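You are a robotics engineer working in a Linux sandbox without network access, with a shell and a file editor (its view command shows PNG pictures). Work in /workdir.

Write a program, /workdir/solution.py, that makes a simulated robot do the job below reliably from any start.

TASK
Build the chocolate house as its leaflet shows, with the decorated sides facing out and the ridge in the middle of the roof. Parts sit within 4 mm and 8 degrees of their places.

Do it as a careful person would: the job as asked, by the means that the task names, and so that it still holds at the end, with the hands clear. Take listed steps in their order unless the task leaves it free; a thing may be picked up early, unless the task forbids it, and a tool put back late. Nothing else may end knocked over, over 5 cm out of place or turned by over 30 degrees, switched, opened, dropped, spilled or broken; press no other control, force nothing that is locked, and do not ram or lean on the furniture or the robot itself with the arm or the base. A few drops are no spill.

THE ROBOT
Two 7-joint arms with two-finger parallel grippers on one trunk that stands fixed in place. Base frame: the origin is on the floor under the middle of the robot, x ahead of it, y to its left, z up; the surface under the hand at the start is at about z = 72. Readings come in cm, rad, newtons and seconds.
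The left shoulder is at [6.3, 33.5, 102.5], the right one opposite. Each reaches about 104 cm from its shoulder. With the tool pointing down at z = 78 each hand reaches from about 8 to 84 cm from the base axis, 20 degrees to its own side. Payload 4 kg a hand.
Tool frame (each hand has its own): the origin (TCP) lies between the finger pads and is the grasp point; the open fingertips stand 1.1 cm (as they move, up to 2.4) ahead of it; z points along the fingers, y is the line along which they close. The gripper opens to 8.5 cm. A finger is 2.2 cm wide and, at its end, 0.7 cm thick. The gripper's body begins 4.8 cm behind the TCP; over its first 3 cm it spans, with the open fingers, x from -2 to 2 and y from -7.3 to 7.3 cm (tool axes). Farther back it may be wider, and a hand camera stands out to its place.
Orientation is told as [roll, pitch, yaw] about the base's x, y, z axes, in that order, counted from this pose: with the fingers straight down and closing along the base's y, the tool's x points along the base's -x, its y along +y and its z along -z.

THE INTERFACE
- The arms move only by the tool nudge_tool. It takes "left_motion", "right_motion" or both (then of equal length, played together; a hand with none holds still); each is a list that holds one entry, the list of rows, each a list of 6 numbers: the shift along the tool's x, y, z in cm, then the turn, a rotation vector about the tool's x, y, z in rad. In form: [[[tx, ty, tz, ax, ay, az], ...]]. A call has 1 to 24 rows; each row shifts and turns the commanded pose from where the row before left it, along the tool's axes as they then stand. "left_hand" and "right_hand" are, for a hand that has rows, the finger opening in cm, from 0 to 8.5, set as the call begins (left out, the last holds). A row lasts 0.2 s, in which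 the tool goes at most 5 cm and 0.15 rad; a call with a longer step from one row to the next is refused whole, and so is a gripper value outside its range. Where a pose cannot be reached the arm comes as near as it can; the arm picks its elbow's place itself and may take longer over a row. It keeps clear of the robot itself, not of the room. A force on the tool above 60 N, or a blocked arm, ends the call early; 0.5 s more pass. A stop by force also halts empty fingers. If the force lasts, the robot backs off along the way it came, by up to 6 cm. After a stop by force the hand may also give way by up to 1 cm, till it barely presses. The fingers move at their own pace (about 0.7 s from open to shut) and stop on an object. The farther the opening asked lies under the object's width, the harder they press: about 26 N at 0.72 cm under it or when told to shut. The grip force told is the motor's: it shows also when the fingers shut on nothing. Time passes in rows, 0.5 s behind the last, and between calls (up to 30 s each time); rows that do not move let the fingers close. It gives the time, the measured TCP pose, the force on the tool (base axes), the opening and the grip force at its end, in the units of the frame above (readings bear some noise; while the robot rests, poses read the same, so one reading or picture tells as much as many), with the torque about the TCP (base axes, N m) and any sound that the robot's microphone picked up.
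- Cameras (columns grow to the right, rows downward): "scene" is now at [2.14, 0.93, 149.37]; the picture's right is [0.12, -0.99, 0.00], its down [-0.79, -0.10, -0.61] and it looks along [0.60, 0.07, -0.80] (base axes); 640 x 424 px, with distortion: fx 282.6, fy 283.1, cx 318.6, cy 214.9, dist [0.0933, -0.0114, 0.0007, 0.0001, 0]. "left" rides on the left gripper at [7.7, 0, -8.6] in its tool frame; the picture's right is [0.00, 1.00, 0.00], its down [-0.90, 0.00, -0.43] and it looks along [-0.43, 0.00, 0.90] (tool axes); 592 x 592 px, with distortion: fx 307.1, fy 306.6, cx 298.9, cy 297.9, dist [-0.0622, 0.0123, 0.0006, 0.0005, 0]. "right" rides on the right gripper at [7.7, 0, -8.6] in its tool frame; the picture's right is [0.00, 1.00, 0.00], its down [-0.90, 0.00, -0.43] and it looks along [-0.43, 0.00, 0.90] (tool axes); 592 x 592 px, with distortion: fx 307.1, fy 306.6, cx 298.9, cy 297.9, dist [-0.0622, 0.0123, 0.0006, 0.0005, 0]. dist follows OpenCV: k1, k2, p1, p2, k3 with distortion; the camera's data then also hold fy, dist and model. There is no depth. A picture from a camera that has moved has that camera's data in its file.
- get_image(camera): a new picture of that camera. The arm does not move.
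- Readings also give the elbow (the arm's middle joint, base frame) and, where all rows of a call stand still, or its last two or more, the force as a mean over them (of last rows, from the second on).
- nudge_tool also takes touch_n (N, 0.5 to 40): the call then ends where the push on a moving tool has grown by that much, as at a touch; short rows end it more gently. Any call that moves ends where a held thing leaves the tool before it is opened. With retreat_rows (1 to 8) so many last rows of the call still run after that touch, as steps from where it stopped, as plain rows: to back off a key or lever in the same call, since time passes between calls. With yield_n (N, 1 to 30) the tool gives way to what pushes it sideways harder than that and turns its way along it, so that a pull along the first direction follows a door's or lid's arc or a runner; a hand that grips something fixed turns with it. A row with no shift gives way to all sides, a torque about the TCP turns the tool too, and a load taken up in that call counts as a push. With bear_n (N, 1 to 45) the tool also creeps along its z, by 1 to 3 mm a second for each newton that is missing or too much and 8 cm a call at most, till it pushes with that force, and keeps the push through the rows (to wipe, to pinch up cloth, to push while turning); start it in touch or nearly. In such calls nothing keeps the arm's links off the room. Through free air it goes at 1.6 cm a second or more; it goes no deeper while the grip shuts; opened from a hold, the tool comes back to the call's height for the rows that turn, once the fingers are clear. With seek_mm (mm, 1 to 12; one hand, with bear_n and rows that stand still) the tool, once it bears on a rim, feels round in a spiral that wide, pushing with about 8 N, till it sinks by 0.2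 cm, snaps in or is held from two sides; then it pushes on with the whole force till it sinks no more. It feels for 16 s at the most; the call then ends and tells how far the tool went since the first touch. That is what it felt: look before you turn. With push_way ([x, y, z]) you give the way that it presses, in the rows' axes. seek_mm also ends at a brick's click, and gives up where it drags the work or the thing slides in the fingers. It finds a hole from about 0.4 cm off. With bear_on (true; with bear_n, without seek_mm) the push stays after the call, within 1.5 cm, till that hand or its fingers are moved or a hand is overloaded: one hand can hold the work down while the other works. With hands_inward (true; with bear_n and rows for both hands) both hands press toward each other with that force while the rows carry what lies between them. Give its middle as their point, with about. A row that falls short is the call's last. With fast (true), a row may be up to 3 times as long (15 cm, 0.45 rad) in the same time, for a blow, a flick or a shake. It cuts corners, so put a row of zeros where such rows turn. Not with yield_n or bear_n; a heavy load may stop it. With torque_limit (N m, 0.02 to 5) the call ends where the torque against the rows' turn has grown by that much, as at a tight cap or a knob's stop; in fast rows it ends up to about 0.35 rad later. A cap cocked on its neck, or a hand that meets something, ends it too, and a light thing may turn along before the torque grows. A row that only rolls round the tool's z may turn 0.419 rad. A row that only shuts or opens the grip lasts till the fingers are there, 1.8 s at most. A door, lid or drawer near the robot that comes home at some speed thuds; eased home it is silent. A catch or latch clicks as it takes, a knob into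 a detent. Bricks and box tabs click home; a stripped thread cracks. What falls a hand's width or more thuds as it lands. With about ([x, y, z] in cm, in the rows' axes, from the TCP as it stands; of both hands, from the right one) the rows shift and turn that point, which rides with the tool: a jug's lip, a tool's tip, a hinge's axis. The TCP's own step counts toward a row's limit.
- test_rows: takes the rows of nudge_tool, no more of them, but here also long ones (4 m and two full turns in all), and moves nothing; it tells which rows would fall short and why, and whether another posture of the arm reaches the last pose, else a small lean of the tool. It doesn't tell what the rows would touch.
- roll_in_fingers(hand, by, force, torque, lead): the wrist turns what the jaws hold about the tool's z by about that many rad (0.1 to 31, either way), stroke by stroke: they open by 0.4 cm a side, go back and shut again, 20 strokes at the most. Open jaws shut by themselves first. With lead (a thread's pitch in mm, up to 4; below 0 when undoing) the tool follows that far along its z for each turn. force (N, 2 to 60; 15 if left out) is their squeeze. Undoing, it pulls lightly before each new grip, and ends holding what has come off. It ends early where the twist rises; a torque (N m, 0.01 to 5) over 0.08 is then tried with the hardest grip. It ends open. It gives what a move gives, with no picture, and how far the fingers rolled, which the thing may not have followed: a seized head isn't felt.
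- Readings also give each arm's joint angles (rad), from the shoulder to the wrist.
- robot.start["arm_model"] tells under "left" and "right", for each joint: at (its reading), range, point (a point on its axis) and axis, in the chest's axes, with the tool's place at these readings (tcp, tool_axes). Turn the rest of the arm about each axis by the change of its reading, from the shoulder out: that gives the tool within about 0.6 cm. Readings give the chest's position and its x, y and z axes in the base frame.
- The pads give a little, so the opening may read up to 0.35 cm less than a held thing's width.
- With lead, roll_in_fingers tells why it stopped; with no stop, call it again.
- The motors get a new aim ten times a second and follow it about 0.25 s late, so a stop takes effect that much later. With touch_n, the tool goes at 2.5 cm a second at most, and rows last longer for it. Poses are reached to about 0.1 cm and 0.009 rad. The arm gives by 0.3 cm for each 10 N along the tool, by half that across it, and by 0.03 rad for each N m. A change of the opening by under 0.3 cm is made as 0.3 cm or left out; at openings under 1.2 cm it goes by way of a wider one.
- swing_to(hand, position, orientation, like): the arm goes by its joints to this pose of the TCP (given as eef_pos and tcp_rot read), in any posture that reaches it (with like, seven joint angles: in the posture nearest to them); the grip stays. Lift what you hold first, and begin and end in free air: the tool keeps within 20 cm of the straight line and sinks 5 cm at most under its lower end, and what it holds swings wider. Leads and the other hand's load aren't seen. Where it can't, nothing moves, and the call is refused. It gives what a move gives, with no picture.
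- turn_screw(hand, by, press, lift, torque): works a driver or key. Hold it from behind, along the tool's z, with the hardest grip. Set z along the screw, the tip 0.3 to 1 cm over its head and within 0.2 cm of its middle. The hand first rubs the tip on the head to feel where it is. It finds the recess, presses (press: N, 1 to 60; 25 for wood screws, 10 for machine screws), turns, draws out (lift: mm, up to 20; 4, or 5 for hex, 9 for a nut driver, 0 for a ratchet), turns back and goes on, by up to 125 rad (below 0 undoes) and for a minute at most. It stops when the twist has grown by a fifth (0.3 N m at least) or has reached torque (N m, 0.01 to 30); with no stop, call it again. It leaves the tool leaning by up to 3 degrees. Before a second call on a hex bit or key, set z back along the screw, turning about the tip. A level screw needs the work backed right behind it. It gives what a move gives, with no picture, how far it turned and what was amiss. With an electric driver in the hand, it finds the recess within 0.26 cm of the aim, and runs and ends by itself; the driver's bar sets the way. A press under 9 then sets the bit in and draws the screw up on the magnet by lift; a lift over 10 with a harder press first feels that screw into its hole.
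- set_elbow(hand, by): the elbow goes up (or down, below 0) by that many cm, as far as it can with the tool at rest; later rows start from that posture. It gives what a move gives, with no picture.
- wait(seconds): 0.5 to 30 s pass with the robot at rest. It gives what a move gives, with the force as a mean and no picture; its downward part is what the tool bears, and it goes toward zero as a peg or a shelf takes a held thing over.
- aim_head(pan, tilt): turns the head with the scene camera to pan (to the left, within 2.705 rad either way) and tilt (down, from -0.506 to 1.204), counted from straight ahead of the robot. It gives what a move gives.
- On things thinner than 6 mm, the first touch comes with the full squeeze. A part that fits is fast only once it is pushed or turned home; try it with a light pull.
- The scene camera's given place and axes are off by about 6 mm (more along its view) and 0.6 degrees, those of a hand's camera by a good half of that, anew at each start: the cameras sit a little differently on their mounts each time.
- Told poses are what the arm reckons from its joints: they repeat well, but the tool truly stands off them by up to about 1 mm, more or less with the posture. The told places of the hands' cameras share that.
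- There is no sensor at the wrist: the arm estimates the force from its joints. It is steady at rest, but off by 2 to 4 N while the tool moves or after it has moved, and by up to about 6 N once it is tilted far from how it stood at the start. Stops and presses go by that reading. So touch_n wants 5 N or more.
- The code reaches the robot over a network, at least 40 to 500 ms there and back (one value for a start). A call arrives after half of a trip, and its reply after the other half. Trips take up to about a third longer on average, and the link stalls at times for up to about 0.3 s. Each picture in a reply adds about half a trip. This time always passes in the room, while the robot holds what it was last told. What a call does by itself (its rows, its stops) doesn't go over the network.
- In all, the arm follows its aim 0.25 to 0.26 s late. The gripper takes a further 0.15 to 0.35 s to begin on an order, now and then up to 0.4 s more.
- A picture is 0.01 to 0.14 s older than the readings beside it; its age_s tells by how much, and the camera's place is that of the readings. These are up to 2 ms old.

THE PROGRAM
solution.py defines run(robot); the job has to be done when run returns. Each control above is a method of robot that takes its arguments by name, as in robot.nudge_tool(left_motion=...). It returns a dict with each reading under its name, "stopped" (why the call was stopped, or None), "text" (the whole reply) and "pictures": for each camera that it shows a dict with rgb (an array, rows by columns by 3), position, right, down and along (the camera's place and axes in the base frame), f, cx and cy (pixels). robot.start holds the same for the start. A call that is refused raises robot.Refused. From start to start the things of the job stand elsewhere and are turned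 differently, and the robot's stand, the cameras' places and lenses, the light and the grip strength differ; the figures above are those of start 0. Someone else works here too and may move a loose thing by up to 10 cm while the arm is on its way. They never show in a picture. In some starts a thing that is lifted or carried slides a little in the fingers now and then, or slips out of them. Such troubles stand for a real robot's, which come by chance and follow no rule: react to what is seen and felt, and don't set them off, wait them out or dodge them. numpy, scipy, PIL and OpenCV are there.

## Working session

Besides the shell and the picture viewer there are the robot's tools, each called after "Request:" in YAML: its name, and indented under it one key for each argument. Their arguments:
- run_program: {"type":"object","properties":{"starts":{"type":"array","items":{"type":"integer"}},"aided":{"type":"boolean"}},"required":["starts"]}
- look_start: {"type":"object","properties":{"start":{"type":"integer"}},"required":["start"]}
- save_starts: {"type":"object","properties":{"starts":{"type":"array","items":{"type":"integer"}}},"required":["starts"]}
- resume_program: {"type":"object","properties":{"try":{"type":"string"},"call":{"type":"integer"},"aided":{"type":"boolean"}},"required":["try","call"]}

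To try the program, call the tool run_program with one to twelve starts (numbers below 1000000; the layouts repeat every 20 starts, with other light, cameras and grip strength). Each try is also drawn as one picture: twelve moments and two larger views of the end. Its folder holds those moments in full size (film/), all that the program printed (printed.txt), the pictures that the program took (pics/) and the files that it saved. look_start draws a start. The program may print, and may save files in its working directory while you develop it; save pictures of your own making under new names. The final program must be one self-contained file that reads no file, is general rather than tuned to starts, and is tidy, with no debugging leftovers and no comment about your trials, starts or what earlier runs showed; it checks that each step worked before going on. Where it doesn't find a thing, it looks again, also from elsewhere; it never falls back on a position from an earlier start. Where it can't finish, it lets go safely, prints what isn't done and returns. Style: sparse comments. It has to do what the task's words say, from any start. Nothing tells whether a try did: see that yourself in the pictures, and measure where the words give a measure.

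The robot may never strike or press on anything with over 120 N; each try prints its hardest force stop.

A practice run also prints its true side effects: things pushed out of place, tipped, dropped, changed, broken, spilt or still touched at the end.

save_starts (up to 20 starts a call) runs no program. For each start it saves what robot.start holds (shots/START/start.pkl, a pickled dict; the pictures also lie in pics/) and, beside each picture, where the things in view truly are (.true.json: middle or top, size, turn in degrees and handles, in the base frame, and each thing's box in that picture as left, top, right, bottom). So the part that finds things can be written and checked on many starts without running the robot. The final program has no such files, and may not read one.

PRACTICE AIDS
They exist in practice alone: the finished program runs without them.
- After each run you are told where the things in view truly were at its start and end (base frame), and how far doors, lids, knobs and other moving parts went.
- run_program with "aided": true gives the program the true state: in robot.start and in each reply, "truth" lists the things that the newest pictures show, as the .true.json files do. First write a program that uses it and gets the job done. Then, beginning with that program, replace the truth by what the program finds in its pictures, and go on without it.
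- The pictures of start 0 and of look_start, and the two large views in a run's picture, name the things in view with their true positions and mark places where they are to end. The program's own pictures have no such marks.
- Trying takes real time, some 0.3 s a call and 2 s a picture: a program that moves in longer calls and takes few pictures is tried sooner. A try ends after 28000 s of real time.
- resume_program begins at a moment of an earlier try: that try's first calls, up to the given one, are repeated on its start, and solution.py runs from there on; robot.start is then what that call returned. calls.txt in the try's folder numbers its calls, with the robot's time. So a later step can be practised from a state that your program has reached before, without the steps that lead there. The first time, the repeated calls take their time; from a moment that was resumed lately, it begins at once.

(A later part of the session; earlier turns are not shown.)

```bash
cd /workdir; cat src/d_plan.py
```

```text
# ---------------------------------------------------------------- planning

class Grip:
    """The tool's pose on a part, the width it closes to, and the shift that frees the fingers."""

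    def __init__(self, tip, ahead, closing, width, away, play=1.4, cost=0.0, pinch=0):
        self.pose = frame(np.array([np.cross(closing, ahead), closing, ahead]).T, tip - fingertip(width) * ahead)
        self.width, self.opening = width, round(min(8.5, width + play), 1)
        self.away, self.cost = shift(*(away @ self.pose[:3, :3])), cost
        self.direction, self.pinch = tuple(self.pose[:3, 1:3].round(3).ravel() + 0.0), pinch


# For each part: the axis along which the fingers close, the width there, the middle of what they press on, and a cost.
# A tree's rim has twenty sides; it spins in the fingers unless they lie on its flats.
PINCHES = {
    "wall": [(Y, 0.6, (0, 0, 2.0), 0)],
    "gable": [(Y, 0.6, (0, 0, 4.0), 0)],
    "door": [(X, 2.8, (0, 0, 2.1), 0), (Y, 0.6, (0, 0, 2.0), 1.5)],
    "roof slab": [(Y, 0.6, (0, 0, 2.0), 0)],
    "ridge": [(X, 2.2, (0, 0, 4.0), 0), (Y, 2.2, (0, 0, 4.0), 0)],
    "tree": [(turn("z", yaw)[:3, 0], 3.55, (0, 0, 1.2), 0) for yaw in (9, 99)],
    "fence": [(X, 6.2, (0, 0, 1.3), 0), (Y, 0.6, (0, 0, 1.0), 1.5)],
}
# More of them for parts that have fallen.
SPARE_PINCHES = {
    "wall": [(Z, 5.7, (0, 0, 2.05), 0), (X, 5.4, (0, 0, -0.3), 2)]
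    + [p for k in (-1, 1) for p in ((Z, 5.7, (k * 1.8, 0, 2.05), 0.5), (Z, 4.77, (k * 4.0, 0, 2.52), 1.5),
                                    (Y, 0.6, (k * 2.5, 0, 2.0), 1))],
    "gable": [(X, 6.0, (0, 0, -0.4), 0)]
    + [p for k in (-1, 1) for p in ((unit(k * X - Z), 0.6, (k * 5.4, 0, 4.7), 3), (Y, 0.6, (k * 2.8, 0, 3.0), 1))],
    "door": [(X, 2.8, (0, 0, 1.0), 0.3), (Z, 5.07, (0, 0, 1.73), 1), (X, 2.0, (0, 0, -0.3), 2)],
    "roof slab": [(Z, 6.9, (x, 0, 2.65), abs(x) / 4) for x in (0, -2.5, 2.5, -5, 5)]
    + [(Y, 0.6, (x, 0, z), 1) for x, z in ((-2.5, 2.65), (2.5, 2.65), (0, 5.2), (0, -0.2))],
    "ridge": [(X, 3.85, (0, y, 0.1), 2) for y in (0, -4, 4)],
    "tree": [(turn("z", yaw)[:3, 0], 3.55, (0, 0, 1.2), 0) for yaw in range(27, 180, 18) if yaw != 99],
    "fence": [(Z, 3.7, (x, 0, 1.05), 1.5) for x in (-0.65, 0.65)] + [(X, 4.0, (0, 0, -0.3), 2)],
}


def pad_contact(shape, grip):
    """The area with which the weaker pad lies on the part."""
    tip = fingertip(grip.width)
    pad = np.array(list(product(np.arange(-1, 1.05, 0.1), [0], tip - np.arange(0.05, 3.3, 0.1))))
    areas = []
    for side in (-1, 1):
        P = apply(grip.pose, pad + side * (grip.width / 2 - 0.15) * Y)
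        inside = np.maximum.reduceat(P @ shape.planes[:, :3].T + shape.planes[:, 3], shape.starts, axis=1).min(1) < 0
        areas.append(0.01 * inside.sum() * (inside[pad[:, 2] > tip - 1.6].any()))
    return min(areas)


def tips(name, closing, middle, ahead, cost, fallen):
    """Places for the fingertips when they come to the pinch along ahead, and the way on which they leave."""
    across = np.cross(closing, ahead)
    if closing is Y and name in TAB_LENGTH:
        outline = middle - ahead * (20 - SHAPES[name].cast(middle - 20 * ahead, ahead[None])[0][0])
        depths = (3.0, 2.0, 1.2) if fallen else [1.4 if cost else 3.0] * int(ahead[2] < 0.3)
        return [outline + depth * ahead for depth in depths], (4 + abs(ahead[0])) * Z if ahead[2] < -0.7 else -4.5 * ahead
    places = [middle + a * ahead + b * across for a in (1.3, 0.9, 0.5, 0.2) for b in (0, -0.7, 0.7)]
    if fallen and name in TAB_LENGTH and abs(ahead[1]) > 0.4:
        # For a plate that lies flat, the fingertips' leading corner stops short of its far face.
        places += [middle + np.sign(ahead[1]) * (depth * Y - 1.1 * np.sign(across[1]) * across) + b * np.cross(closing, Y)
                   for depth in (0.22, 0.1, -0.04) for b in (0, -0.45, 0.45, -0.9, 0.9)]
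    return places, 3.5 * Z if ahead[2] < -0.95 else -3.5 * ahead


@lru_cache(maxsize=None)
def grips(name, fallen=False):
    shape, found = SHAPES[name], []
    for k, (closing, width, middle, cost) in enumerate(PINCHES[name] + SPARE_PINCHES[name] * fallen):
        for degrees in (*range(-180, 180, 15), -8, 8):
            ahead = Rot.from_rotvec(np.radians(degrees) * closing).apply(Y if closing[2] else -Z).round(9)
            places, away = tips(name, closing, np.array(middle), ahead, cost, fallen)
            for tip in places:
                grip = Grip(tip, ahead, closing, width, away)
                area = pad_contact(shape, grip)
                if area > 0.17 and gap(gripper(round(width + 0.3, 1)), grip.pose, shape, np.eye(4), 0.2) > 0.1:
                    total = cost + 0.8 / area + 0.3 * abs((tip - middle) @ np.cross(closing, ahead))
                    found += [Grip(tip, ahead, side * closing, width, away, play, total + 2 * (1.4 - play), k)
                              for side in (-1, 1) for play in (1.4, 0.7)[:1 + fallen]]
    return sorted(found, key=lambda grip: grip.cost)


def best_few(name, count, usable):
    """Of all the grips on a part, the best few usable ones for each pinch and direction."""
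    found, counts = [], Counter()
    for grip in grips(name, True):
        if counts[grip.direction, grip.pinch] < count and usable(grip):
            counts[grip.direction, grip.pinch] += 1
            found.append(grip)
    return found


def free_grips(part, obstacles):
    """The grips on a loose part for which there is room."""
    def usable(grip):
        T = part.pose @ grip.pose
        return T[2, 2] < -0.1 and all(clearance([(gripper(w), T)], obstacles, 0.1) > 0.05 for w in (grip.opening, grip.width))

    return best_few(part.name, 3, usable)


@lru_cache(maxsize=None)
def top_grips(name):
    """The grips that leave the part's foot free."""
    return best_few(name, 3, lambda grip: grip.pose[2, 2] < -0.6 and grip.opening > grip.width + 1
                    and apply(grip.pose, gripper(grip.width).corners)[:, 2].min() > 0.1)


def takeovers(name, hold, width):
    """The grips with which a part can be taken from a hand that stands at hold in the part's frame."""
    return (g for g in top_grips(name) if gap(gripper(g.opening), [g.pose, g.pose @ g.away], gripper(width), hold, 0.6) >= 0.5)


class Seat:
    """A pose on a board in which a part is to be let go, and the pose it then comes to rest in.
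    Place is the place in the house that it fills, if any."""

    def __init__(self, board, local, rest, place=None, slotted=True, lead=(0, 0, 0), cost=0.0):
        self.board, self.local, self.rest, self.place = board, local, rest, place
        self.slotted, self.lead, self.cost = slotted, np.array(lead), cost

    @property
    def pose(self):
        return self.board.pose @ self.local

    @property
    def hover(self):
        return raised(self.pose, 1.25 if self.slotted else 0.9)

    @property
    def entry(self):
        return shift(*(self.board.pose[:3, :3] @ self.lead)) @ raised(self.hover, 0.3)


def seats(base, place, leans=(0,)):
    name, T = PLACES[place]
    if name == "roof slab":
        return [Seat(base, T @ propped(a) @ F, T @ F, place, False, cost=a / 40 + cost)
                for a in (0, 10, 21, 27, 33) for F, cost in ((np.eye(4), 0), (flipped(name, "y"), 3))]
    lead = 0.6 * unit((T[:3, 3] - HOUSE_Y * Y) * (1, 1, 0))
    return [Seat(base, S @ turn("x", lean), S, place, name != "ridge", lead, abs(lean) / 2)
            for S in (T @ turn("z", a) for a in SYMMETRY.get(name, [0])) for lean in (leans if name in TAB_LENGTH else [0])]


def spare_seats(part, things):
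    """The free slots of the holders that take the part, to grip it anew there."""
    found = []
    for holder in things:
        for name, x, y in STOCK.get(holder.name, []):
            fits = name == part.name or TAB_LENGTH.get(part.name, 99) < TAB_LENGTH.get(name, 0)
            if fits and not any(t.parent is holder and near(t.local, spot(x, y), 2, 360) for t in things):
                found += [Seat(holder, spot(x, y, a), spot(x, y, a), cost=4.0) for a in SYMMETRY.get(part.name, (0, 180))]
    return found


def niches(part, base, things):
    """The poses in which the part would rest in the house or in a holder, where no other is."""
    found = [seat for place, (name, _) in enumerate(PLACES) if name == part.name for seat in seats(base, place) if not seat.cost]
    poses = [seat.board.pose @ seat.rest for seat in found + spare_seats(part, things)]
    return [T for T in poses if all(norm(apply(T, part.shape.centre) - t.middle) > 2 for t in things)]


def effort(arm, poses):
    """Joint angles for the tool's poses, and how awkward each is."""
    lean = np.degrees(np.arccos(np.clip(-poses[:, 2, 2], -1, 1)))
    q, margin = np.zeros((len(poses), 7)), np.zeros(len(poses))
    if (lean < 100).any():
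        q[lean < 100], margin[lean < 100] = arm.solve(poses[lean < 100])
    cost = (lean / 50) ** 2 + 12 * np.maximum(0, 0.45 - margin) ** 2 + 3 * np.maximum(0, q[:, 0] - 0.6) ** 2
    return q, np.where(margin > 0.05, cost, np.inf)


def squeeze_cost(arm, T, beyond, grip, q, obstacles):
    """What it costs to work at T: the open fingers come or go there, and the tool also passes the poses beyond."""
    way = np.array([T, *between(T, T @ grip.away, 3), *beyond])
    room = clearance([(gripper(grip.width), T), (gripper(grip.opening), way)], obstacles, 0.7)
    if room < 0.05:
        return np.inf
    joints, margin = arm.solve(way[[0, 3, -1]], q)
    if margin.min() < 0.03 or clearance(arm.bodies(T, joints[0])[-2:], obstacles, 0.7) < 0.5:
        return np.inf
    return 4 * (0.7 - room) ** 2


def cheapest(bounds, extra):
    """The index and total of the least bounds[index] + extra(index), asking for as few extras as it can."""
    best, least = None, np.inf
    for flat in np.argsort(bounds, axis=None):
        index = np.unravel_index(flat, bounds.shape)
        if bounds[index] >= least - 0.1:
            break
        total = bounds[index] + extra(*index)
        if total < least:
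            best, least = index, total
    return best, least


def meetings(arm, obstacles):
    """Poses in free air, with joint angles and cost, in which the arm can hold its part out to the other hand."""
    shape, in_hand = arm.load
    turns = Rot.random(500, random_state=0).as_matrix()
    starts = np.array([frame(R, (x, 0, TABLE_Z + 19)) @ shift(*-shape.centre) for R in turns for x in (40, 48)])
    tools = starts @ inv(in_hand)
    inward = -tools[:, 1, 2] * arm.outward
    starts, tools = starts[inward > 0.3], tools[inward > 0.3]
    q, cost = effort(arm, tools)
    good = (k for k in np.argsort(cost)
            if cost[k] < 4 and clearance(arm.bodies(tools[k], q[k], load=arm.load), obstacles, 3) >= 3)
    return [(starts[k], q[k], cost[k]) for k in islice(good, 60)]


def beside(part, thing):
    """Whether the thing is near enough to be in the way of a hand at the part."""
    return gap(part.shape, part.pose, thing.shape, thing.pose, 8) < 8


def runs_into(part, poses, thing):
    resting = min(0, gap(part.shape, part.pose, thing.shape, thing.pose, 0.1))
    return gap(part.shape, poses, thing.shape, thing.pose, 0.1) < resting - 0.15


def covered(part, things):
    """Whether something rests on the part."""
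    return any(runs_into(part, [raised(part.pose, height) for height in (0.4, 0.8, 1.2)], t) for t in things if t.name in PINCHES)


class Plan:
    """A grip with which the arm gets a part from where it is, even the other hand, to one of the seats.
    Without seats, it is a grip to pick the part up and hand it over."""

    def __init__(self, arm, part, choices, obstacles):
        self.arm, self.part, self.cost, self.watched = arm, part, np.inf, False
        held, giver = arm.held is part, arm.other if arm.other.held is part else None
        others = [t for t in obstacles if t is not part]
        options = [arm.grip] if held else free_grips(part, others) if part.loose else grips(part.name)
        if giver:
            hold = inv(part.pose) @ giver.pose
            options = list(takeovers(part.name, hold, giver.grip.width))
            starts = meetings(giver, others)
        elif not held and covered(part, others):
            return
        else:
            # A plate has play in its slot: leaning it there gives the arm some more reach.
            leans = (0, -4, 4, -7, 7) if part.name in ("gable", "roof slab") and part.root.name in STOCK else (0,)
            starts = [(part.pose @ turn("x", lean), lean, abs(lean) / 4) for lean in leans]
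        if not options or not starts:
            return
        G = np.array([inv(part.pose) @ arm.pose] if held else [g.pose for g in options])
        _, kinds, alike = np.unique([g.direction for g in options], True, True, axis=0)

        def efforts(poses):
            q, cost = effort(arm, (np.array(poses)[:, None] @ G[kinds]).reshape(-1, 4, 4))
            return q.reshape(len(poses), -1, 7)[:, alike.ravel()], cost.reshape(len(poses), -1)[:, alike.ravel()]

        @lru_cache(maxsize=None)
        def picking(k, g):
            T, q = starts[k][0] @ G[g], pick_q[k, g]
            if giver:
                arms = ghosts(giver.bodies(starts[k][0] @ hold, starts[k][1]))
                return squeeze_cost(arm, T, [T @ shift(z=-8)], options[g], q, others + arms)
            return 0.0 if held else squeeze_cost(arm, T, [raised(T, 1.5)], options[g], q, others)

        @lru_cache(maxsize=None)
        def putting(s, g):
            if not choices:
                return 0.0 if any(takeovers(part.name, G[g], options[g].width)) else np.inf
            seat = choices[s]
            eye = apply(seat.hover @ G[g], arm.camera[:3, 3])
            sight = apply(seat.hover, part.shape.centre) - eye
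            blind = trace([(t.shape, t.pose) for t in others], eye, unit(sight)[None])[1][0] < norm(sight)
            return 1.5 * blind + squeeze_cost(arm, seat.pose @ G[g], [seat.entry @ G[g]], options[g], put_q[s, g], others)

        pick_q, pick = (arm.joints[None, None], np.zeros((1, 1))) if held else efforts([start[0] for start in starts])
        put_q, put = efforts([seat.pose for seat in choices]) if choices else (pick_q[:1], np.zeros((1, len(G))))
        pick = pick + [g.cost for g in options] + [[start[2]] for start in starts]
        for ahead in part.tried:
            pick += 2 * ((part.pose @ G)[:, :3, 2] @ ahead > 0.9)
        put = put + ([[seat.cost] for seat in choices] or 0) + abs(part.pose[1, 3] - arm.points[1, 1]) / 40

        def extra(k, s, g):
            return picking(k, g) + putting(s, g) if picking(k, g) < np.inf else np.inf

        best, self.cost = cheapest(pick[:, None] + put, extra)
        if best:
            k, s, g = best
            self.grip, self.seat = options[g], choices[s] if choices else None
            self.pick_q, self.put_q = pick_q[k, g], put_q[s, g]
            self.lean, self.meeting = (0, (starts[k][0] @ hold, starts[k][1])) if giver else (starts[k][1], None)


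class Push:
    """Shut fingers push a thing by a level step, at a point of it; the boards go along. The tool's path is given
    in the thing's frame. Arm is None if neither can do it."""

    def __init__(self, arms, thing, point, step, boards, obstacles):
        self.arm, self.thing, self.step, self.boards = None, thing, step, boards
        self.result = shift(*step) @ thing.pose
        way, others = unit(step), [t for t in obstacles if t is not thing]
        heading = frame(np.array([way, np.cross(Z, way), Z]).T)
        turns = [heading @ turn("x", sideways) @ turn("y", ahead) @ turn("z", yaw) @ frame(DOWN)
                 for sideways, ahead, yaw in product((0, -20, 20, -40, 40), (0, -15, 15, -30, 30), range(0, 360, 90))]
        corners = [apply(T, list(product((-1.1, 1.1), (-0.8, 0.8), [fingertip(0)]))) for T in turns]
        for depth, back in product((1.0, 0.6, 0.35, 0.15), (0.3, 0.7)):
            poses = np.array([shift(*point - way * (back + (P @ way).max()) - Z * (depth + P[:, 2].min())) @ T
                              for T, P in zip(turns, corners)])
            options = [(cost, arm, T, q) for arm in arms for T, q, cost in zip(poses, *effort(arm, poses)) if cost < np.inf]
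            for _, arm, T, q in sorted(options, key=first):
                end = shift(*step + back * way) @ T
                path = [T @ shift(z=-3), T, *between(T, end, 8), end @ shift(z=-3)]
                if (gap(gripper(0), path[:2], thing.shape, thing.pose, 0.2) > 0.1
                        and clearance(arm.bodies(path, q, 0), others, 0.2) > 0.1 and arm.solve(end, q)[1][0] > 0):
                    self.arm, self.q, self.path = arm, q, inv(thing.pose) @ path
                    return


def best_push(arms, part, things, view):
    """The push that is likeliest to make room for gripping a fallen part; None if there is none.
    The part stays where the view shows the table."""
    others = [t for t in things if t is not part]

    def helps(push):
        moved = copy(push.thing)
        moved.set_down(push.result)
        scene = [moved if t is push.thing else t for t in things]
        return any(Plan(arm, scene[things.index(part)], [], scene).cost < np.inf for arm in arms)

    def gain(push):
        before, after = (sum(gap(push.thing.shape, T, t.shape, t.pose, 5) for t in (others if push.thing is part else [part]))
                         for T in (push.thing.pose, push.result))
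        return after - before - 0.2 * norm(push.step)

    found = [Push(arms, t, apply(t.pose, (0, -6.5, 5.5)), 3 * t.pose[:3, 1], [t], things)
             for t in others if t.name == "leaflet" and t.leeway > 3 and beside(part, t)]
    points = apply(part.pose, part.shape.points)
    ways = [k * unit(axis * (1, 1, 0)) for axis in part.pose[:3, :3].T if abs(axis[2]) < 0.75 for k in (-1, 1)]
    for way in (way for way in ways if way @ part.pushed > -0.7):
        line = points[abs((points - part.middle) @ np.cross(way, Z)) < 0.7]
        for length in (2, 3, 5, 8, 11, 14):
            path = between(part.pose, shift(*way * length) @ part.pose, 2 * length)
            met = [t for t in others if runs_into(part, path, t)]
            if any(t.name not in ("base", *STOCK) or length > t.leeway for t in met) or view.strange(points + way * length):
                break
            found.append(Push(arms, part, line[(line @ way).argmin()], way * length, met, things))
            if not found[-1].arm:
                break
    found = sorted((push for push in found if push.arm), key=lambda push: norm(push.step) * (push.thing is part))
    return next(filter(helps, found), None) or max(found, key=gain, default=None)


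def ghosts(bodies):
    return [Thing("ghost", poses[0], shape=shape) for shape, poses in bodies]


def exits(arm, T, q, obstacles, berth, opening=None, height=0.0):
    """Poses in free air that the tool gets to in a straight line from T, those nearest to the height first."""
    ahead = np.arctan2(*(arm.points[1] - T[:3, 3])[1::-1])
    sideways = [(0, 0)] + [(r * np.cos(ahead + a), r * np.sin(ahead + a))
                           for r, angles in ((3.5, (0, 1, -1, 2, -2, 3)), (8, (0, 1, -1)), (14, (0,))) for a in angles]
    steps = sorted(((*side, up) for side in sideways for up in (0, 2.5, 5, 8, 11, 15, 20)),
                   key=lambda s: 1.5 * norm(s[:2]) + abs(s[2] - height) + 9 * (s[2] < height))
    ends = np.array([shift(*step) @ T for step in steps])
    needed = min(0.4, clearance(arm.bodies(T, q, opening, arm.load), obstacles, 0.5) - 0.05)
    for end, joints, margin in zip(ends, *arm.solve(ends, q)):
        if margin > 0 and clearance(arm.bodies(end, joints, opening, arm.load), obstacles, berth) >= berth:
            way = between(T, end, int(apart(T, end)[0]) + 1)
            if clearance(arm.bodies(way, [q, joints], opening, arm.load), obstacles, 0.5) >= needed:
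                yield end, joints


def sweep(arm, start, q0, end, q1):
    """The tool's poses, and the joint angles, on the way by the joints from one posture to another."""
    count = int(max(apart(start, end)[0] / 1.9, apart(start, end)[1] / 3.8, abs(q1 - q0).max() / 0.065)) + 1
    share = np.arange(count + 1)[:, None] / count
    q = q0 + share * (q1 - q0)
    T = arm.forward(q)[0]
    a, b = untwist(inv(T[0]) @ start), untwist(inv(T[-1]) @ end)
    return np.array([t @ twist(a + s * (b - a)) for t, s in zip(T, share)]), q


def route(arm, goal, q, obstacles, opening=None):
    """A clear way through free air from near the tool to near the goal, and the posture at its end."""
    berth = 1.5 if arm.held else 2.5
    if clearance(arm.bodies(goal, q, opening, arm.load), obstacles, 0.5) < 0.5:
        return None
    outs = list(islice(exits(arm, arm.pose, arm.joints, obstacles, berth), 0, 24, 3))
    ins = list(islice(exits(arm, goal, q, obstacles, berth, opening), 0, 24, 3))

    def length(A, B):
        """With a part in the hand, a step toward the table's front edge counts more."""
        return apart(A, B)[0] + 2 * max(0, (A - B)[0, 3]) * bool(arm.held)

    pairs = sorted(product(outs, ins), key=lambda p: length(arm.pose, p[0][0]) + length(goal, p[1][0]))
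    stops = np.array([shift(x, y * arm.outward, z) @ arm.pose for y in (15, 30, 0) for z in (0, 12) for x in (0, -12, 12)])
    detours = [[(T, joints)] for T, joints, margin in zip(stops, *arm.solve(stops, arm.joints)) if margin > 0.05]
    for via, count in [([], 64), ([(arm.parked, arm.PARKED)], 24)] + [(via, 3) for via in detours]:
        for out, into in pairs[:count]:
            stops = [out, *via, into]
            poses, joints = (np.concatenate(a) for a in zip(*[sweep(arm, *a, *b) for a, b in zip(stops, stops[1:])]))
            if clearance(arm.bodies(poses, joints, opening, arm.load), obstacles, berth) >= berth - 0.3:
                return np.array([*poses[:-1:2], poses[-1]]), into[1]
    return None


def viewpoints(arm, target, distances, elevations):
    """Poses of the tool from which its camera sees the target beside the fingers, the easiest first."""
    poses = np.array([shift(*target) @ turn("z", azimuth) @ turn("y", -90 - elevation) @ turn("z", roll)
                      @ shift(z=-distance) @ turn("x", -12) @ inv(arm.camera)
                      for azimuth, elevation, distance, roll in product(
                          range(0, 360, 20), elevations, distances, range(0, 360, 90))])
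    q, cost = effort(arm, poses)
    return [(poses[k], q[k], cost[k]) for k in np.argsort(cost) if cost[k] < np.inf]
```

```bash
cd /workdir; cat src/e_build.py
```

```text
# ---------------------------------------------------------------- getting about

class Robot:
    """The two arms and the things that they know of."""

    def __init__(self, robot):
        self.robot = robot
        self.arms = left, right = Arm(robot, "left"), Arm(robot, "right")
        left.other, right.other = right, left
        self.things = []
        for name in ("base", "roof holder", "wall holder", "leaflet", "ridge"):
            thing = Thing(name, spot(55, 0, z=TABLE_Z), berth=1.0 * (name == "leaflet"))
            thing.lost = True
            self.things += [thing] + [Thing(part, spot(x, y), thing) for part, x, y in STOCK.get(name, [])]
        self.base = self.things[0]

    def room(self):
        return [t for t in self.things if not t.lost and not t.root.lost]

    def obstacles(self, arm, with_other=True):
        return [t for t in self.room() if t is not arm.held] + [arm.other.hand, *arm.other.links] * with_other

    def travel(self, arm, goal, q, opening=None):
        way = route(arm, goal, q, self.obstacles(arm), opening)
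        for mover in (arm.other, arm, arm.other):
            if way is None and self.park(mover):
                way = route(arm, goal, q, self.obstacles(arm), opening)
        if way is None:
            raise Trouble(f"there is no clear way for the {arm.side} arm")
        poses, joints = way
        if not near(arm.pose, poses[0], 0.5, 2) and not arm.move(poses[0], step=2.0):
            raise Trouble(f"the {arm.side} arm met something")
        if not arm.move(poses[1:], opening=opening):
            raise Trouble(f"the {arm.side} arm met something")
        if not near(arm.pose, poses[-1], 0.8, 3) or (not arm.held and abs(arm.joints - joints).max() > 0.6):
            arm.swing(poses[-1], joints)
        if not near(arm.pose, poses[-1], 0.8, 3):
            raise Trouble(f"the {arm.side} arm fell short")
        if not near(poses[-1], goal, 0.1, 1):
            self.creep(arm, goal)

    def approach(self, arm, T, q, opening=None, height=0.0):
        """Travels to free air near the pose."""
        others = self.obstacles(arm, arm.other.held is not None)
        for goal, joints in exits(arm, T, arm.solve(T, q)[0][0], others, 2.5, opening, height):
            return self.travel(arm, goal, joints, opening)
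        raise Trouble(f"the {arm.side} hand cannot get to its work")

    def creep(self, arm, poses):
        start = arm.pose
        if not arm.move(poses, step=0.5, touch_n=9):
            arm.move(between(arm.pose, start, int(apart(arm.pose, start)[0] / 2) + 1)[0], step=0.5)
            raise Trouble(f"the {arm.side} hand touched something")

    def park(self, arm):
        """Takes the arm out to its side, with a part no farther than the table goes; returns whether it moved."""
        goal, q = arm.parked, arm.PARKED
        if arm.held:
            goal = frame(arm.pose[:3, :3], (self.base.middle[0] - 8, self.base.middle[1] + 18 * arm.outward, TABLE_Z + 22))
            q = arm.solve(goal, arm.joints)[0][0]
        way = None if near(arm.pose, goal, 3, 10) else route(arm, goal, q, self.obstacles(arm))
        return way is not None and arm.move(way[0][0], step=2.0) and arm.move(way[0][1:])

    def clear_view(self):
        for arm in self.arms + self.arms[:1]:
            if not arm.held:
                self.park(arm)

    def watch(self, arm, ghost, merit, elevations, keep_off=(), aside=-99):
        """Brings the arm's camera to where it would see most of the ghost, weighing directions by their merit.
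        Its wrist stays so far to its own side. Returns whether there was such a place."""
        target = apply(ghost.pose, ghost.shape.centre * (1, 1, 0.5))
        obstacles = self.obstacles(arm) + list(keep_off)
        scene = [t for t in self.obstacles(arm.other, False) if not near(t.pose, ghost.pose, 0.1, 1)] + [*keep_off[:1], ghost]

        def worth(T, q, cost):
            way = apply(T, arm.camera[:3, 3]) - target
            return merit(unit(way)) / norm(way) / (1 + 0.15 * cost + 0.05 * norm(q - arm.joints))

        def seen(T):
            camera = copy(arm.lens)
            camera.told, camera.bodies = T @ arm.camera, [(gripper(8.5), T)]
            return 5 + len(Edges(camera, [ghost], scene).pixels)

        def free(T, q, _):
            bodies = arm.bodies(T, q, 8.5)
            return ((apply(T, -20 * Z) - target)[1] * arm.outward > aside
                    and clearance(bodies, [], 10) >= 10 and clearance(bodies, obstacles, 4) >= 4)

        views = sorted(viewpoints(arm, target, (27, 34, 41), elevations), key=lambda view: -worth(*view))
        views = [(arm.pose, arm.joints, -1)] * (arm.width > 8) + views
        best = [(seen(T) * worth(T, q, cost), T, q) for T, q, cost in islice((v for v in views if free(*v)), 60)]
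        for _, T, q in sorted(best, key=lambda b: -b[0])[:6]:
            if T is not arm.pose and route(arm, T, q, self.obstacles(arm), 8.5):
                self.travel(arm, T, q, 8.5)
            if near(arm.pose, T, 1, 4):
                return True
        return False


# ---------------------------------------------------------------- finding and measuring

def level(node):
    """Puts a board's model flat on the table."""
    T = node.local
    node.local = spot(T[0, 3], T[1, 3], np.degrees(np.arctan2(T[1, 0], T[0, 0])),
                      TABLE_Z - (node.shape.low[2] if node.shape else 0))


def enough(thing):
    """The share of a thing's edges that has to show; those of the pale leaflet are faint."""
    return 0.45 if thing.name == "leaflet" else 0.6


class Surveyor(Robot):
    """Keeps the models of the things where the things are."""

    def __init__(self, robot):
        super().__init__(robot)
        self.head = Thing("mount", np.eye(4))
        self.seen, self.outset = set(), None

    def overview(self, pan=0.05):
        self.robot.aim_head(pan=pan, tilt=0.92)
        return Picture(self.robot.get_image(camera="scene")["pictures"]["scene"], self.head, self.arms[0].both())

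    def locate(self, thing, pictures, reach):
        """Searches the pictures for a thing within reach of where it was, and puts its model at the likeliest pose.
        Returns the share of its edges that show there."""
        group = [t for t in self.things if t.rides_on(thing) and (t is thing or not t.lost)]
        scene = [t for t in self.room() if t not in group]
        boards = [t for t in scene if t.name in ("base", *STOCK)]
        part, was = thing.name in PINCHES, thing.pose
        dropped = part and thing in self.seen
        step = 1.2 if part else 2.5
        places = thing.middle[:2] + list(product(np.arange(-(reach // step), reach // step + 1) * step, repeat=2))
        places = np.c_[places, np.full(len(places), TABLE_Z)]
        for board in boards * dropped:
            places[(abs(apply(inv(board.pose), places)) < board.shape.high)[:, :2].all(1), 2] = board.pose[2, 3]
        moves = np.tile(np.eye(4), (len(places), 1, 1))
        moves[:, :3, 3] = places
        yaws = range(-165, 0, 15) if thing.name == "leaflet" else range(0, 360, 15)
        groups = [moves @ turn("z", yaw) @ T for T in postures(thing.shape, dropped) for yaw in yaws]
        sway = spread((0.6, 0.6, 0.5), (9, 9, 6)) if dropped else spread((step / 2, step / 2, 0), (0, 0, 6))
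        views, bodies = [Colours(p, scene) for p in pictures], [(t.shape, inv(was) @ t.pose) for t in group]
        rests = [was, *niches(thing, self.base, scene)] if dropped else []
        if dropped and self.outset:
            views[0].discount(self.outset)
        found = scan(views, bodies, groups + [T[None] for T in rests], sway)

        def judge(T):
            self.place(thing, T)
            free = {thing: spread(0.4, 5)} if dropped else {thing.root: spread((0.5, 0.5, 0), (0, 0, 2))}
            edges = share(fit(pictures, group, scene + group, free, list(free)))
            lifted = raised(thing.pose, 0.5 + TAB * (thing.pose[2, 2] > 0.9))
            if dropped and len(pictures) > 1 and clearance([(thing.shape, lifted)], boards, 0.1) <= 0:
                edges /= 2
            score = rating(views, bodies, thing.pose) * edges ** 2
            return (score, edges, thing.pose) if score > 0 else (0, 0, was)

        likely = [T for score, T in found[:6] if score > max(0 if dropped else 8, 0.6 * found[0][0])]
        likely += [T for T in rests if near(raised(T, (was - T)[2, 3]), was, 3, 30)]
        best = max([(0, 0, was)] + [judge(T) for T in likely], key=first)
        if dropped and best[0]:
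            best = max([best] + [judge(best[2] @ flipped(thing.name, axis)) for axis in "xyz"], key=first)
        self.place(thing, best[2])
        return best[1]

    def place(self, thing, pose):
        if thing.name in PINCHES:
            thing.set_down(pose)
        else:
            thing.local = pose

    def find(self, thing):
        """Looks for a lost thing with the head, then with a hand from one side after another.
        A part that has fallen must show in three pictures of a hand; one not seen yet is first sought near the base."""
        fallen = thing.name in PINCHES and thing in self.seen
        was, searches = raised(thing.pose, fallen * min(0, TABLE_Z + 4 - thing.middle[2])), [(0.05, 48)]
        if thing in self.seen:
            searches = [(0.05, 22), (0.25, 8)]
        elif thing.name in PINCHES:
            was, searches = spot(*self.base.middle[:2], z=TABLE_Z), [(0.05, 28)]
        for pan, reach in searches + [(-0.15, 48)]:
            self.clear_view()
            self.place(thing, was)
            edges, pictures = self.locate(thing, [self.overview(pan)], reach), []
            for looks_left in range(5, -1, -1):
                if edges > enough(thing) and len(pictures) >= 3 * fallen:
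                    thing.lost = False
                    self.seen.update(t for t in self.things if t.rides_on(thing))
                    return self.settle(thing, pictures, was) if fallen else None
                if edges < 0.4:
                    self.place(thing, was)
                if looks_left:
                    pictures = pictures[-2:] + self.look_at(thing, pictures)
                    edges = self.locate(thing, pictures, 5 if edges > 0.5 else 16 if fallen else 28) if pictures else 0
        self.place(thing, was)
        raise Stuck(f"the {thing.name} is not to be found")

    def look_at(self, thing, earlier):
        """A picture of the thing by the nearer free hand, from another side than the earlier ones."""
        def merit(direction):
            fresh = min([norm(direction - unit(p.pose[:3, 3] - thing.middle)) for p in earlier] + [0.8])
            return fresh ** 2 * (1.5 - (thing.name == "tree") * direction @ thing.pose[:3, 2])

        for arm in sorted(self.arms, key=lambda arm: abs(arm.points[1, 1] - thing.middle[1])):
            if not arm.held and self.watch(arm, Thing(thing.name, thing.pose), merit, (45, 60, 75)):
                return [arm.picture()]
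        return []

    def settle(self, part, pictures, was):
        """Refines the pose of a fallen part, a tree's by the corners of its trunk, and rests it on what is under it.
        A slab's ends look alike; they are taken to have changed their way least."""
        if part.name == "roof slab":
            if not grooves_in_front(pictures, part, self.room()):
                part.set_down(part.pose @ flipped(part.name, "z"))
            if part.pose[:3, 0] @ was[:3, 0] < 0:
                part.set_down(part.pose @ flipped(part.name, "y"))
        start, best = part.pose, (-1, None)
        for spin in range(0, 90, 9) if part.name == "tree" else [0]:
            part.set_down(start @ turn("z", spin))
            hits = fit(pictures, [part], self.room(), {part: spread(0.2, 3)})[part][0]
            best = max(best, (hits, part.pose), key=first)
        others = [t for t in self.room() if t is not part]
        clear = [height for height in np.arange(-0.3, 0.35, 0.04)
                 if clearance([(part.shape, raised(best[1], height + 0.04))], others, 0.1) > 0.02]
        part.set_down(raised(best[1], clear[0] if clear and clear[0] > -0.3 else 0))

    def measure(self, pictures, board, reach, depth=0.12):
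        """Fits the board with all on it, as the first picture's arm reckons; raises Trouble if it has moved."""
        things = [t for t in self.room() if t.rides_on(board)]
        level(board)
        free = {board: spread((reach, reach, depth), (0.25, 0.25, 4 * reach))}
        free.update((p.slack, spread(0.2, 0.35)) for p in pictures[1:])
        start, was, fits = [node.local for node in free], board.local, []
        for searching in (False, True):
            for picture, node, local in zip(pictures, free, start):
                node.local = local
                if searching:
                    fit([picture], things, self.room(), {node: free[node]}, [node], (5, 3))
            found = fit(pictures, things, self.room(), free)
            fits.append((share(found) - 0.01 * searching, [node.local for node in free]))
        edges, locals_ = max(fits, key=first)
        for node, local in zip(free, locals_):
            node.local = local
        if edges < 0.68 and board.shape:
            fitted, board.local = board.local, was
            again = self.locate(board, pictures, 13)
            if again < edges + 0.1:
                board.local = fitted
            edges = max(edges, again)
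        if edges < 0.5:
            board.local, (board if board.shape else things[0]).lost = was, True
            raise Trouble(f"the {things[0].name} is not where it was")
        if not near(board.local, was, 2.2, 8):
            raise Trouble(f"the {things[0].name} has moved")

    def review(self, picture=None):
        """Checks with the head whether anything stands elsewhere now."""
        if not picture:
            self.clear_view()
            picture = self.overview()
        for root in {t.root: None for t in self.room() if t.root.name != "hand"}:
            things, was = [t for t in self.room() if t.rides_on(root)], root.local
            found = fit([picture], things, self.room(), {root: spread((0.7, 0.7, 0), (0, 0, 2))}, [root])
            if share(found) < enough(root) - 0.05:
                root.local = was
                (root if root.shape else things[0]).lost = sum(total for _, total in found.values()) > 40

    def calibrate(self, arm):
        """Finds how the hand's camera sits on its mount, from pictures of the base with the wrist rolled."""
        centre = self.base.pose[:3, 3]
        ahead = unit(unit((centre - arm.points[1]) * (1, 1, 0)) * 0.4 - Z)
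        across = unit(np.cross(ahead, Z))
        T = frame(np.array([np.cross(across, ahead), across, ahead]).T, centre - 19 * ahead)
        T = min((T, T @ turn("z", 180)), key=lambda T: abs(arm.solve(T)[0][0, 6]))
        pictures, seen_from = [], []
        for roll in (-75, 0, 75):
            goal = T @ turn("z", roll)
            self.travel(arm, goal, arm.solve(goal)[0][0], 8.5)
< truncated lines 283-386 >
...    raise

        if giver:
            self.travel(giver, *plan.meeting)
        elif (part.middle - arm.other.pose[:3, 3])[1] * arm.outward < 12:
            self.park(arm.other)
        part.tried += [tool()[:3, 2]] * part.loose
        opening = min(8.5, round(grip.opening + 0.25 * abs(plan.lean), 1))
        self.approach(arm, tool() @ grip.away, plan.pick_q, opening, 0 if giver else 8)
        if plan.seat and not giver:
            self.post_watcher(plan)
        aside = self.leaning(part, grip, look(0.6))
        if aside:
            arm.set_fingers(min(8.5, round(opening + 2.2 * aside, 1)))
        arm.move(between(arm.pose, tool() @ grip.away, 2)[0], step=2.0)
        close_in([tool() @ grip.away] + [tool()] * (not part.loose and not giver))
        if part.loose or giver:
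            look(0.35)
            close_in([tool() @ grip.away, tool()])
        elif not aside:
            look(0.25)
        if not near(arm.pose, tool(), 1.0, 5):
            raise Trouble(f"the {part.name} has moved")
        if not near(arm.pose, tool(), 0.2, 1.2):
            arm.move(tool(), step=0.5)
        arm.shut()
        if abs(arm.width - grip.width) > 0.35 and not (giver and giver.width < EMPTY < arm.width):
            self.release(arm, grip)
            part.lost = not giver
            raise Trouble(f"the fingers missed the {part.name}")
        up = Z if part.loose else part.pose[:3, 2] - np.radians(plan.lean) * part.pose[:3, 1]
        part.local = part.local @ turn("x", plan.lean)
        if giver:
            giver.let_go()
        self.clasp(arm, part, grip)
        if giver:
            self.release(giver, giver.grip)
        else:
            arm.move(shift(*1.5 * up) @ arm.pose, step=0.6)

    def leaning(self, part, grip, pictures):
        """How far a part in a holder leans toward a finger, if that matters. Closing fingers set it upright."""
        seen = self.seen_at(part, pictures) if part.root.name in STOCK else None
        aside = 0.0 if seen is None else abs((inv(part.pose @ grip.pose) @ seen @ grip.pose)[1, 3])
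        return float(aside) if aside > 0.3 else 0.0

    def clasp(self, arm, part, grip):
        """The part rides with the hand from now on, squared by the pads."""
        pads = Thing("pads", shift(z=fingertip(grip.width) - 1.2), arm.hand)
        ideal = inv(grip.pose)
        off = untwist(inv(pads.pose) @ part.pose @ inv(ideal) @ pads.local) * (1, 0, 1, 0, 1, 0)
        part.parent, part.local = pads, twist(off) @ inv(pads.local) @ ideal
        arm.held, arm.grip, part.tried, part.pushed = part, grip, [], np.zeros(3)
        self.spins = cycle(self.SPINS)

    def release(self, arm, grip):
        if arm.held:
            arm.let_go()
        arm.set_fingers(grip.opening)
        arm.move(arm.pose @ grip.away, step=0.6)

    def post_watcher(self, plan):
        """Brings the other hand's camera to where it will see the part over its seat."""
        arm = plan.arm
        end = plan.seat.hover @ (inv(arm.load[1]) if arm.held else plan.grip.pose)
        poses, joints = sweep(arm, arm.pose, arm.joints, raised(end, 6), plan.put_q)
        keep_off = [ghost for T, q in [(end, plan.put_q), *zip(poses[::-5], joints[::-5])]
                    for ghost in ghosts(arm.bodies(T, q, plan.grip.opening))]
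        plan.watched = self.watch(arm.other, Thing(plan.part.name, plan.seat.hover),
                                  lambda direction: 0.1 + min(0.7, abs(direction @ end[:3, 1])), (25, 36, 47), keep_off, 14)
        if not plan.watched:
            self.park(arm.other)

    def put(self, plan):
        arm, part, seat = plan.arm, plan.part, plan.seat

        def tool(pose):
            return pose @ inv(part.pose) @ arm.pose

        def look(reach):
            pictures = [arm.picture(), arm.other.picture() if plan.watched else self.overview()]
            self.measure(pictures, seat.board, reach)
            return pictures

        def check_grip(reach):
            if self.check_hold(arm, look(reach)) and Plan(arm, part, [seat], self.room()).cost == np.inf:
                raise Trouble(f"the {part.name} has slid in the fingers")

        def home():
            sunk = apply(part.pose, part.shape.centre)[2] - apply(seat.pose, part.shape.centre)[2] < 0.35
            return sunk and (part.name == "tree" or near(part.pose, seat.pose, 0.6, 4.5))

        def lower(offset):
            arm.move(tool(raised(seat.pose, 0.0 if seat.slotted else 0.08) @ offset), step=0.2, touch_n=6)
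            return home()

        def insert(offset):
            """A part that meets the slot's rim can give way in the fingers unfelt; that must still show once it is lifted."""
            above, hold = arm.pose, part.parent.local
            if not lower(offset):
                return False
            self.check_hold(arm, look(0.25))
            if home():
                return True
            arm.move(above, step=0.5)
            part.parent.local = hold
            return not self.check_hold(arm, look(0.25)) and lower(offset)

        def offer(offset):
            for _ in range(3):
                check_grip(0.25)
                close = near(part.pose, seat.hover @ offset, 0.3, 1.5)
                arm.move(tool(seat.hover @ offset), step=0.5)
                if close:
                    break
            above, inside = arm.pose, False
            try:
                inside = insert(offset)
            finally:
                if not inside:
                    arm.move(above, step=0.5)
            return inside

        post = arm.other.pose
        if plan.watched:
            self.measure([arm.other.picture()], seat.board, 0.3)
        self.approach(arm, tool(seat.entry), plan.put_q, height=2.5)
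        if not plan.watched or not near(arm.other.pose, post, 1, 4):
            self.post_watcher(plan)
        check_grip(0.6)
        self.creep(arm, [tool(seat.entry), tool(seat.hover)])
        if not any(offer(spot(*offset)) for offset in self.OFFERS):
            if part.name == "tree":
                part.local = part.local @ turn("z", next(self.spins))
            raise Trouble(f"the {part.name} does not go in")
        self.release(arm, arm.grip)
        self.lodge(part, seat)
        self.check_seated([part], look(0.25))

    def seen_at(self, part, pictures):
        """Where the pictures show the part; None if not near where it should be. Nothing holds the ridge lengthwise."""
        local = part.local
        if part.name == "ridge":
            fit(pictures, [part], self.room(), {part: spread((0.06, 0.25, 0.06), 1)}, [part])
        agrees = refit(pictures, part, part, self.room(), spread(0.06, 1), [spread(0.25, 3), spread(0.5, 8)])
        pose, part.local = part.pose, local
        return pose if agrees > 0.35 else None

    def check_seated(self, parts, pictures):
        """Counts a part as lost if it seems out of place in the pictures, and then in new ones that are aimed at it."""
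        for part in [part for part in parts if not sits(part, self.seen_at(part, pictures), part.pose)]:
            pose = self.seen_at(part, self.close_look(part) or pictures)
            if not sits(part, pose, part.pose):
                self.built = {place: t for place, t in self.built.items() if t is not part}
                part.set_down(part.pose if pose is None else pose)
                part.lost = True
        for part in parts:
            if part.lost:
                raise Trouble(f"the {part.name} does not sit right")

    def close_look(self, thing):
        self.clear_view()
        pictures = self.look_at(thing, [])
        pictures += self.look_at(thing, pictures)
        if pictures:
            self.measure(pictures, thing.root, 0.6)
        return pictures

    def make_room(self, part):
        """Pushes a fallen part, or what is in the way, aside; the part has to be looked for anew then."""
        push = best_push(self.arms, part, self.room(), self.outset)
        try:
            if push:
                self.shove(push)
        finally:
            part.lost = True

    def shove(self, push):
        arm, thing = push.arm, push.thing
        self.park(arm.other)
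        self.approach(arm, thing.pose @ push.path[0], push.q, 0.0, 5)
        if thing.loose:
            self.measure([arm.picture()], thing.root, 0.4)
        above, start, *_, end, _ = thing.pose @ push.path
        self.creep(arm, [above, start])
        arm.move(end, step=0.3, touch_n=10)
        self.place(thing, shift(*(arm.pose - end)[:2, 3]) @ push.result)
        thing.pushed = unit(push.step)
        for board in push.boards:
            board.leeway -= norm(push.step)
        back = shift(*-0.5 * thing.pushed) @ arm.pose
        arm.move([back, back @ shift(z=-3)], step=0.5)
        self.review()

    def adopt(self, part):
        """A part that has been found anew may sit in its place in the house, or in a holder's slot."""
        choices = [seat for place in self.open_places() if PLACES[place][0] == part.name for seat in seats(self.base, place)]
        for seat in choices + spare_seats(part, self.room()):
            if part.loose and sits(part, part.pose, seat.board.pose @ seat.rest):
                self.lodge(part, seat)

    def lodge(self, part, seat):
        part.parent, part.local = seat.board, seat.rest
        if seat.place is not None:
            self.built[seat.place] = part

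    def best_plan(self, arms, part, choices):
        return min((Plan(arm, part, choices, self.room()) for arm in arms), key=lambda plan: plan.cost)

    def plan_for(self, arms, part, choices):
        """The best plan to get the part to one of the seats, if need be by way of a holder's slot."""
        plan = self.best_plan(arms, part, choices)
        if plan.cost < 8:
            return plan
        others = [t for t in self.room() if t is not part]
        stages = spare_seats(part, self.room())
        for seat in stages:
            seat.cost += min(Plan(arm, Thing(part.name, seat.rest, seat.board), choices, others).cost for arm in self.arms)
        return self.best_plan(arms, part, choices + [seat for seat in stages if seat.cost < np.inf])

    def retrieval(self, parts, choices):
        """The plan for one of the like parts that lies loose, or else for one that stands in its way."""
        for part in (t for t in parts if t.loose):
            plan = self.plan_for(self.arms, part, choices)
            if plan.cost >= 25:
                plan = self.best_plan(self.arms, part, [])
            if plan.cost < np.inf:
                return plan
        free = [seat for seat in choices if gap(part.shape, [seat.pose, seat.entry], part.shape, part.pose, 1) >= 1]
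        twins = [self.best_plan(self.arms, t, free) for t in parts if free and not t.loose and beside(part, t)]
        return min([plan, *twins], key=lambda plan: plan.cost)

    def choose(self, places):
        """The plan for the next part of a step. A part that is held or has fallen goes first; one that is held
        out of turn goes back into a holder."""
        parts = [t for t in self.room() if t.name == PLACES[places[0]][0] and t not in self.built.values()]
        choices = [seat for place in places for seat in seats(self.base, place)]
        for arm in self.arms:
            if arm.held:
                choices = [seat for place in places for seat in seats(self.base, place, (0, -3.5, 3.5))]
                if arm.held not in parts:
                    choices = spare_seats(arm.held, self.room())
                plan = self.plan_for([arm], arm.held, choices)
                return plan if plan.cost < 25 else self.plan_for([arm.other], arm.held, choices)
        if any(part.loose for part in parts):
            return self.retrieval(parts, choices)
        plans = {(i, k): self.best_plan(self.arms, part, seats(self.base, place))
                 for i, part in enumerate(parts) for k, place in enumerate(places)}

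        def total(key):
            rest = plans.get((1 - key[0], 1 - key[1]))
            return plans[key].cost + (0.9 * min(rest.cost, 50) if rest else 0)

        plan = plans[min(plans, key=total)]
        return plan if plan.cost < np.inf else min((self.plan_for(self.arms, t, choices) for t in parts), key=lambda p: p.cost)

    def open_places(self):
        return [place for place in range(len(PLACES)) if place not in self.built]

    def advance(self):
        """Does the next thing that is needed; returns whether the house is finished."""
        for thing in sorted(self.things, key=lambda t: -t.middle[2] if t.name in PINCHES else -np.inf):
            if thing.lost:
                self.find(thing)
                self.adopt(thing)
        if not all(arm.calibrated for arm in self.arms):
            for arm in self.arms:
                if not arm.calibrated:
                    self.calibrate(arm)
            self.calibrate_head()
        places = self.open_places()
        if not places:
            self.inspect()
            return True
        plan = self.choose([place for place in places if PLACES[place][0] == PLACES[places[0]][0]])
        if plan.cost == np.inf:
            if plan.part.loose:
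                self.make_room(plan.part)
            raise Trouble(f"there is no grip for the {plan.part.name}")
        if not plan.arm.held:
            self.take(plan)
        if plan.seat:
            self.put(plan)
        return False

    def inspect(self):
        pictures = self.close_look(self.base)
        if pictures:
            self.check_seated(list(self.built.values()), pictures)

    def build(self):
        tries, trouble = Counter(), None
        while True:
            stage = len(self.built)
            tries[stage] += 1
            if tries[stage] > 16:
                raise Stuck(trouble or "no try brought it further")
            try:
                if trouble and tries[stage] % 3 == 0:
                    self.review()
                if trouble and tries[stage] % 5 == 0 and not any(thing.lost for thing in self.things):
                    self.inspect()
                if self.advance():
                    return
            except Trouble as cause:
                trouble = cause

    def stand_down(self):
        """Lowers what a hand still holds till it rests, lets it go, and takes the hands away."""
        for arm in self.arms:
            with suppress(Trouble):
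                if arm.held:
                    height = apply(arm.held.pose, arm.held.shape.corners)[:, 2].min() - TABLE_Z
                    arm.move(raised(arm.pose, -height), step=0.4, touch_n=6)
                    self.release(arm, arm.grip)
        self.clear_view()


def run(robot):
    builder = Builder(robot)
    try:
        builder.build()
    except (Stuck, robot.Refused) as cause:
        missing = [PLACES[place][0] for place in builder.open_places()]
        print(f"Not finished: {cause}. Not in place: {', '.join(missing) or 'none that is known'}.")
    finally:
        builder.stand_down()
```

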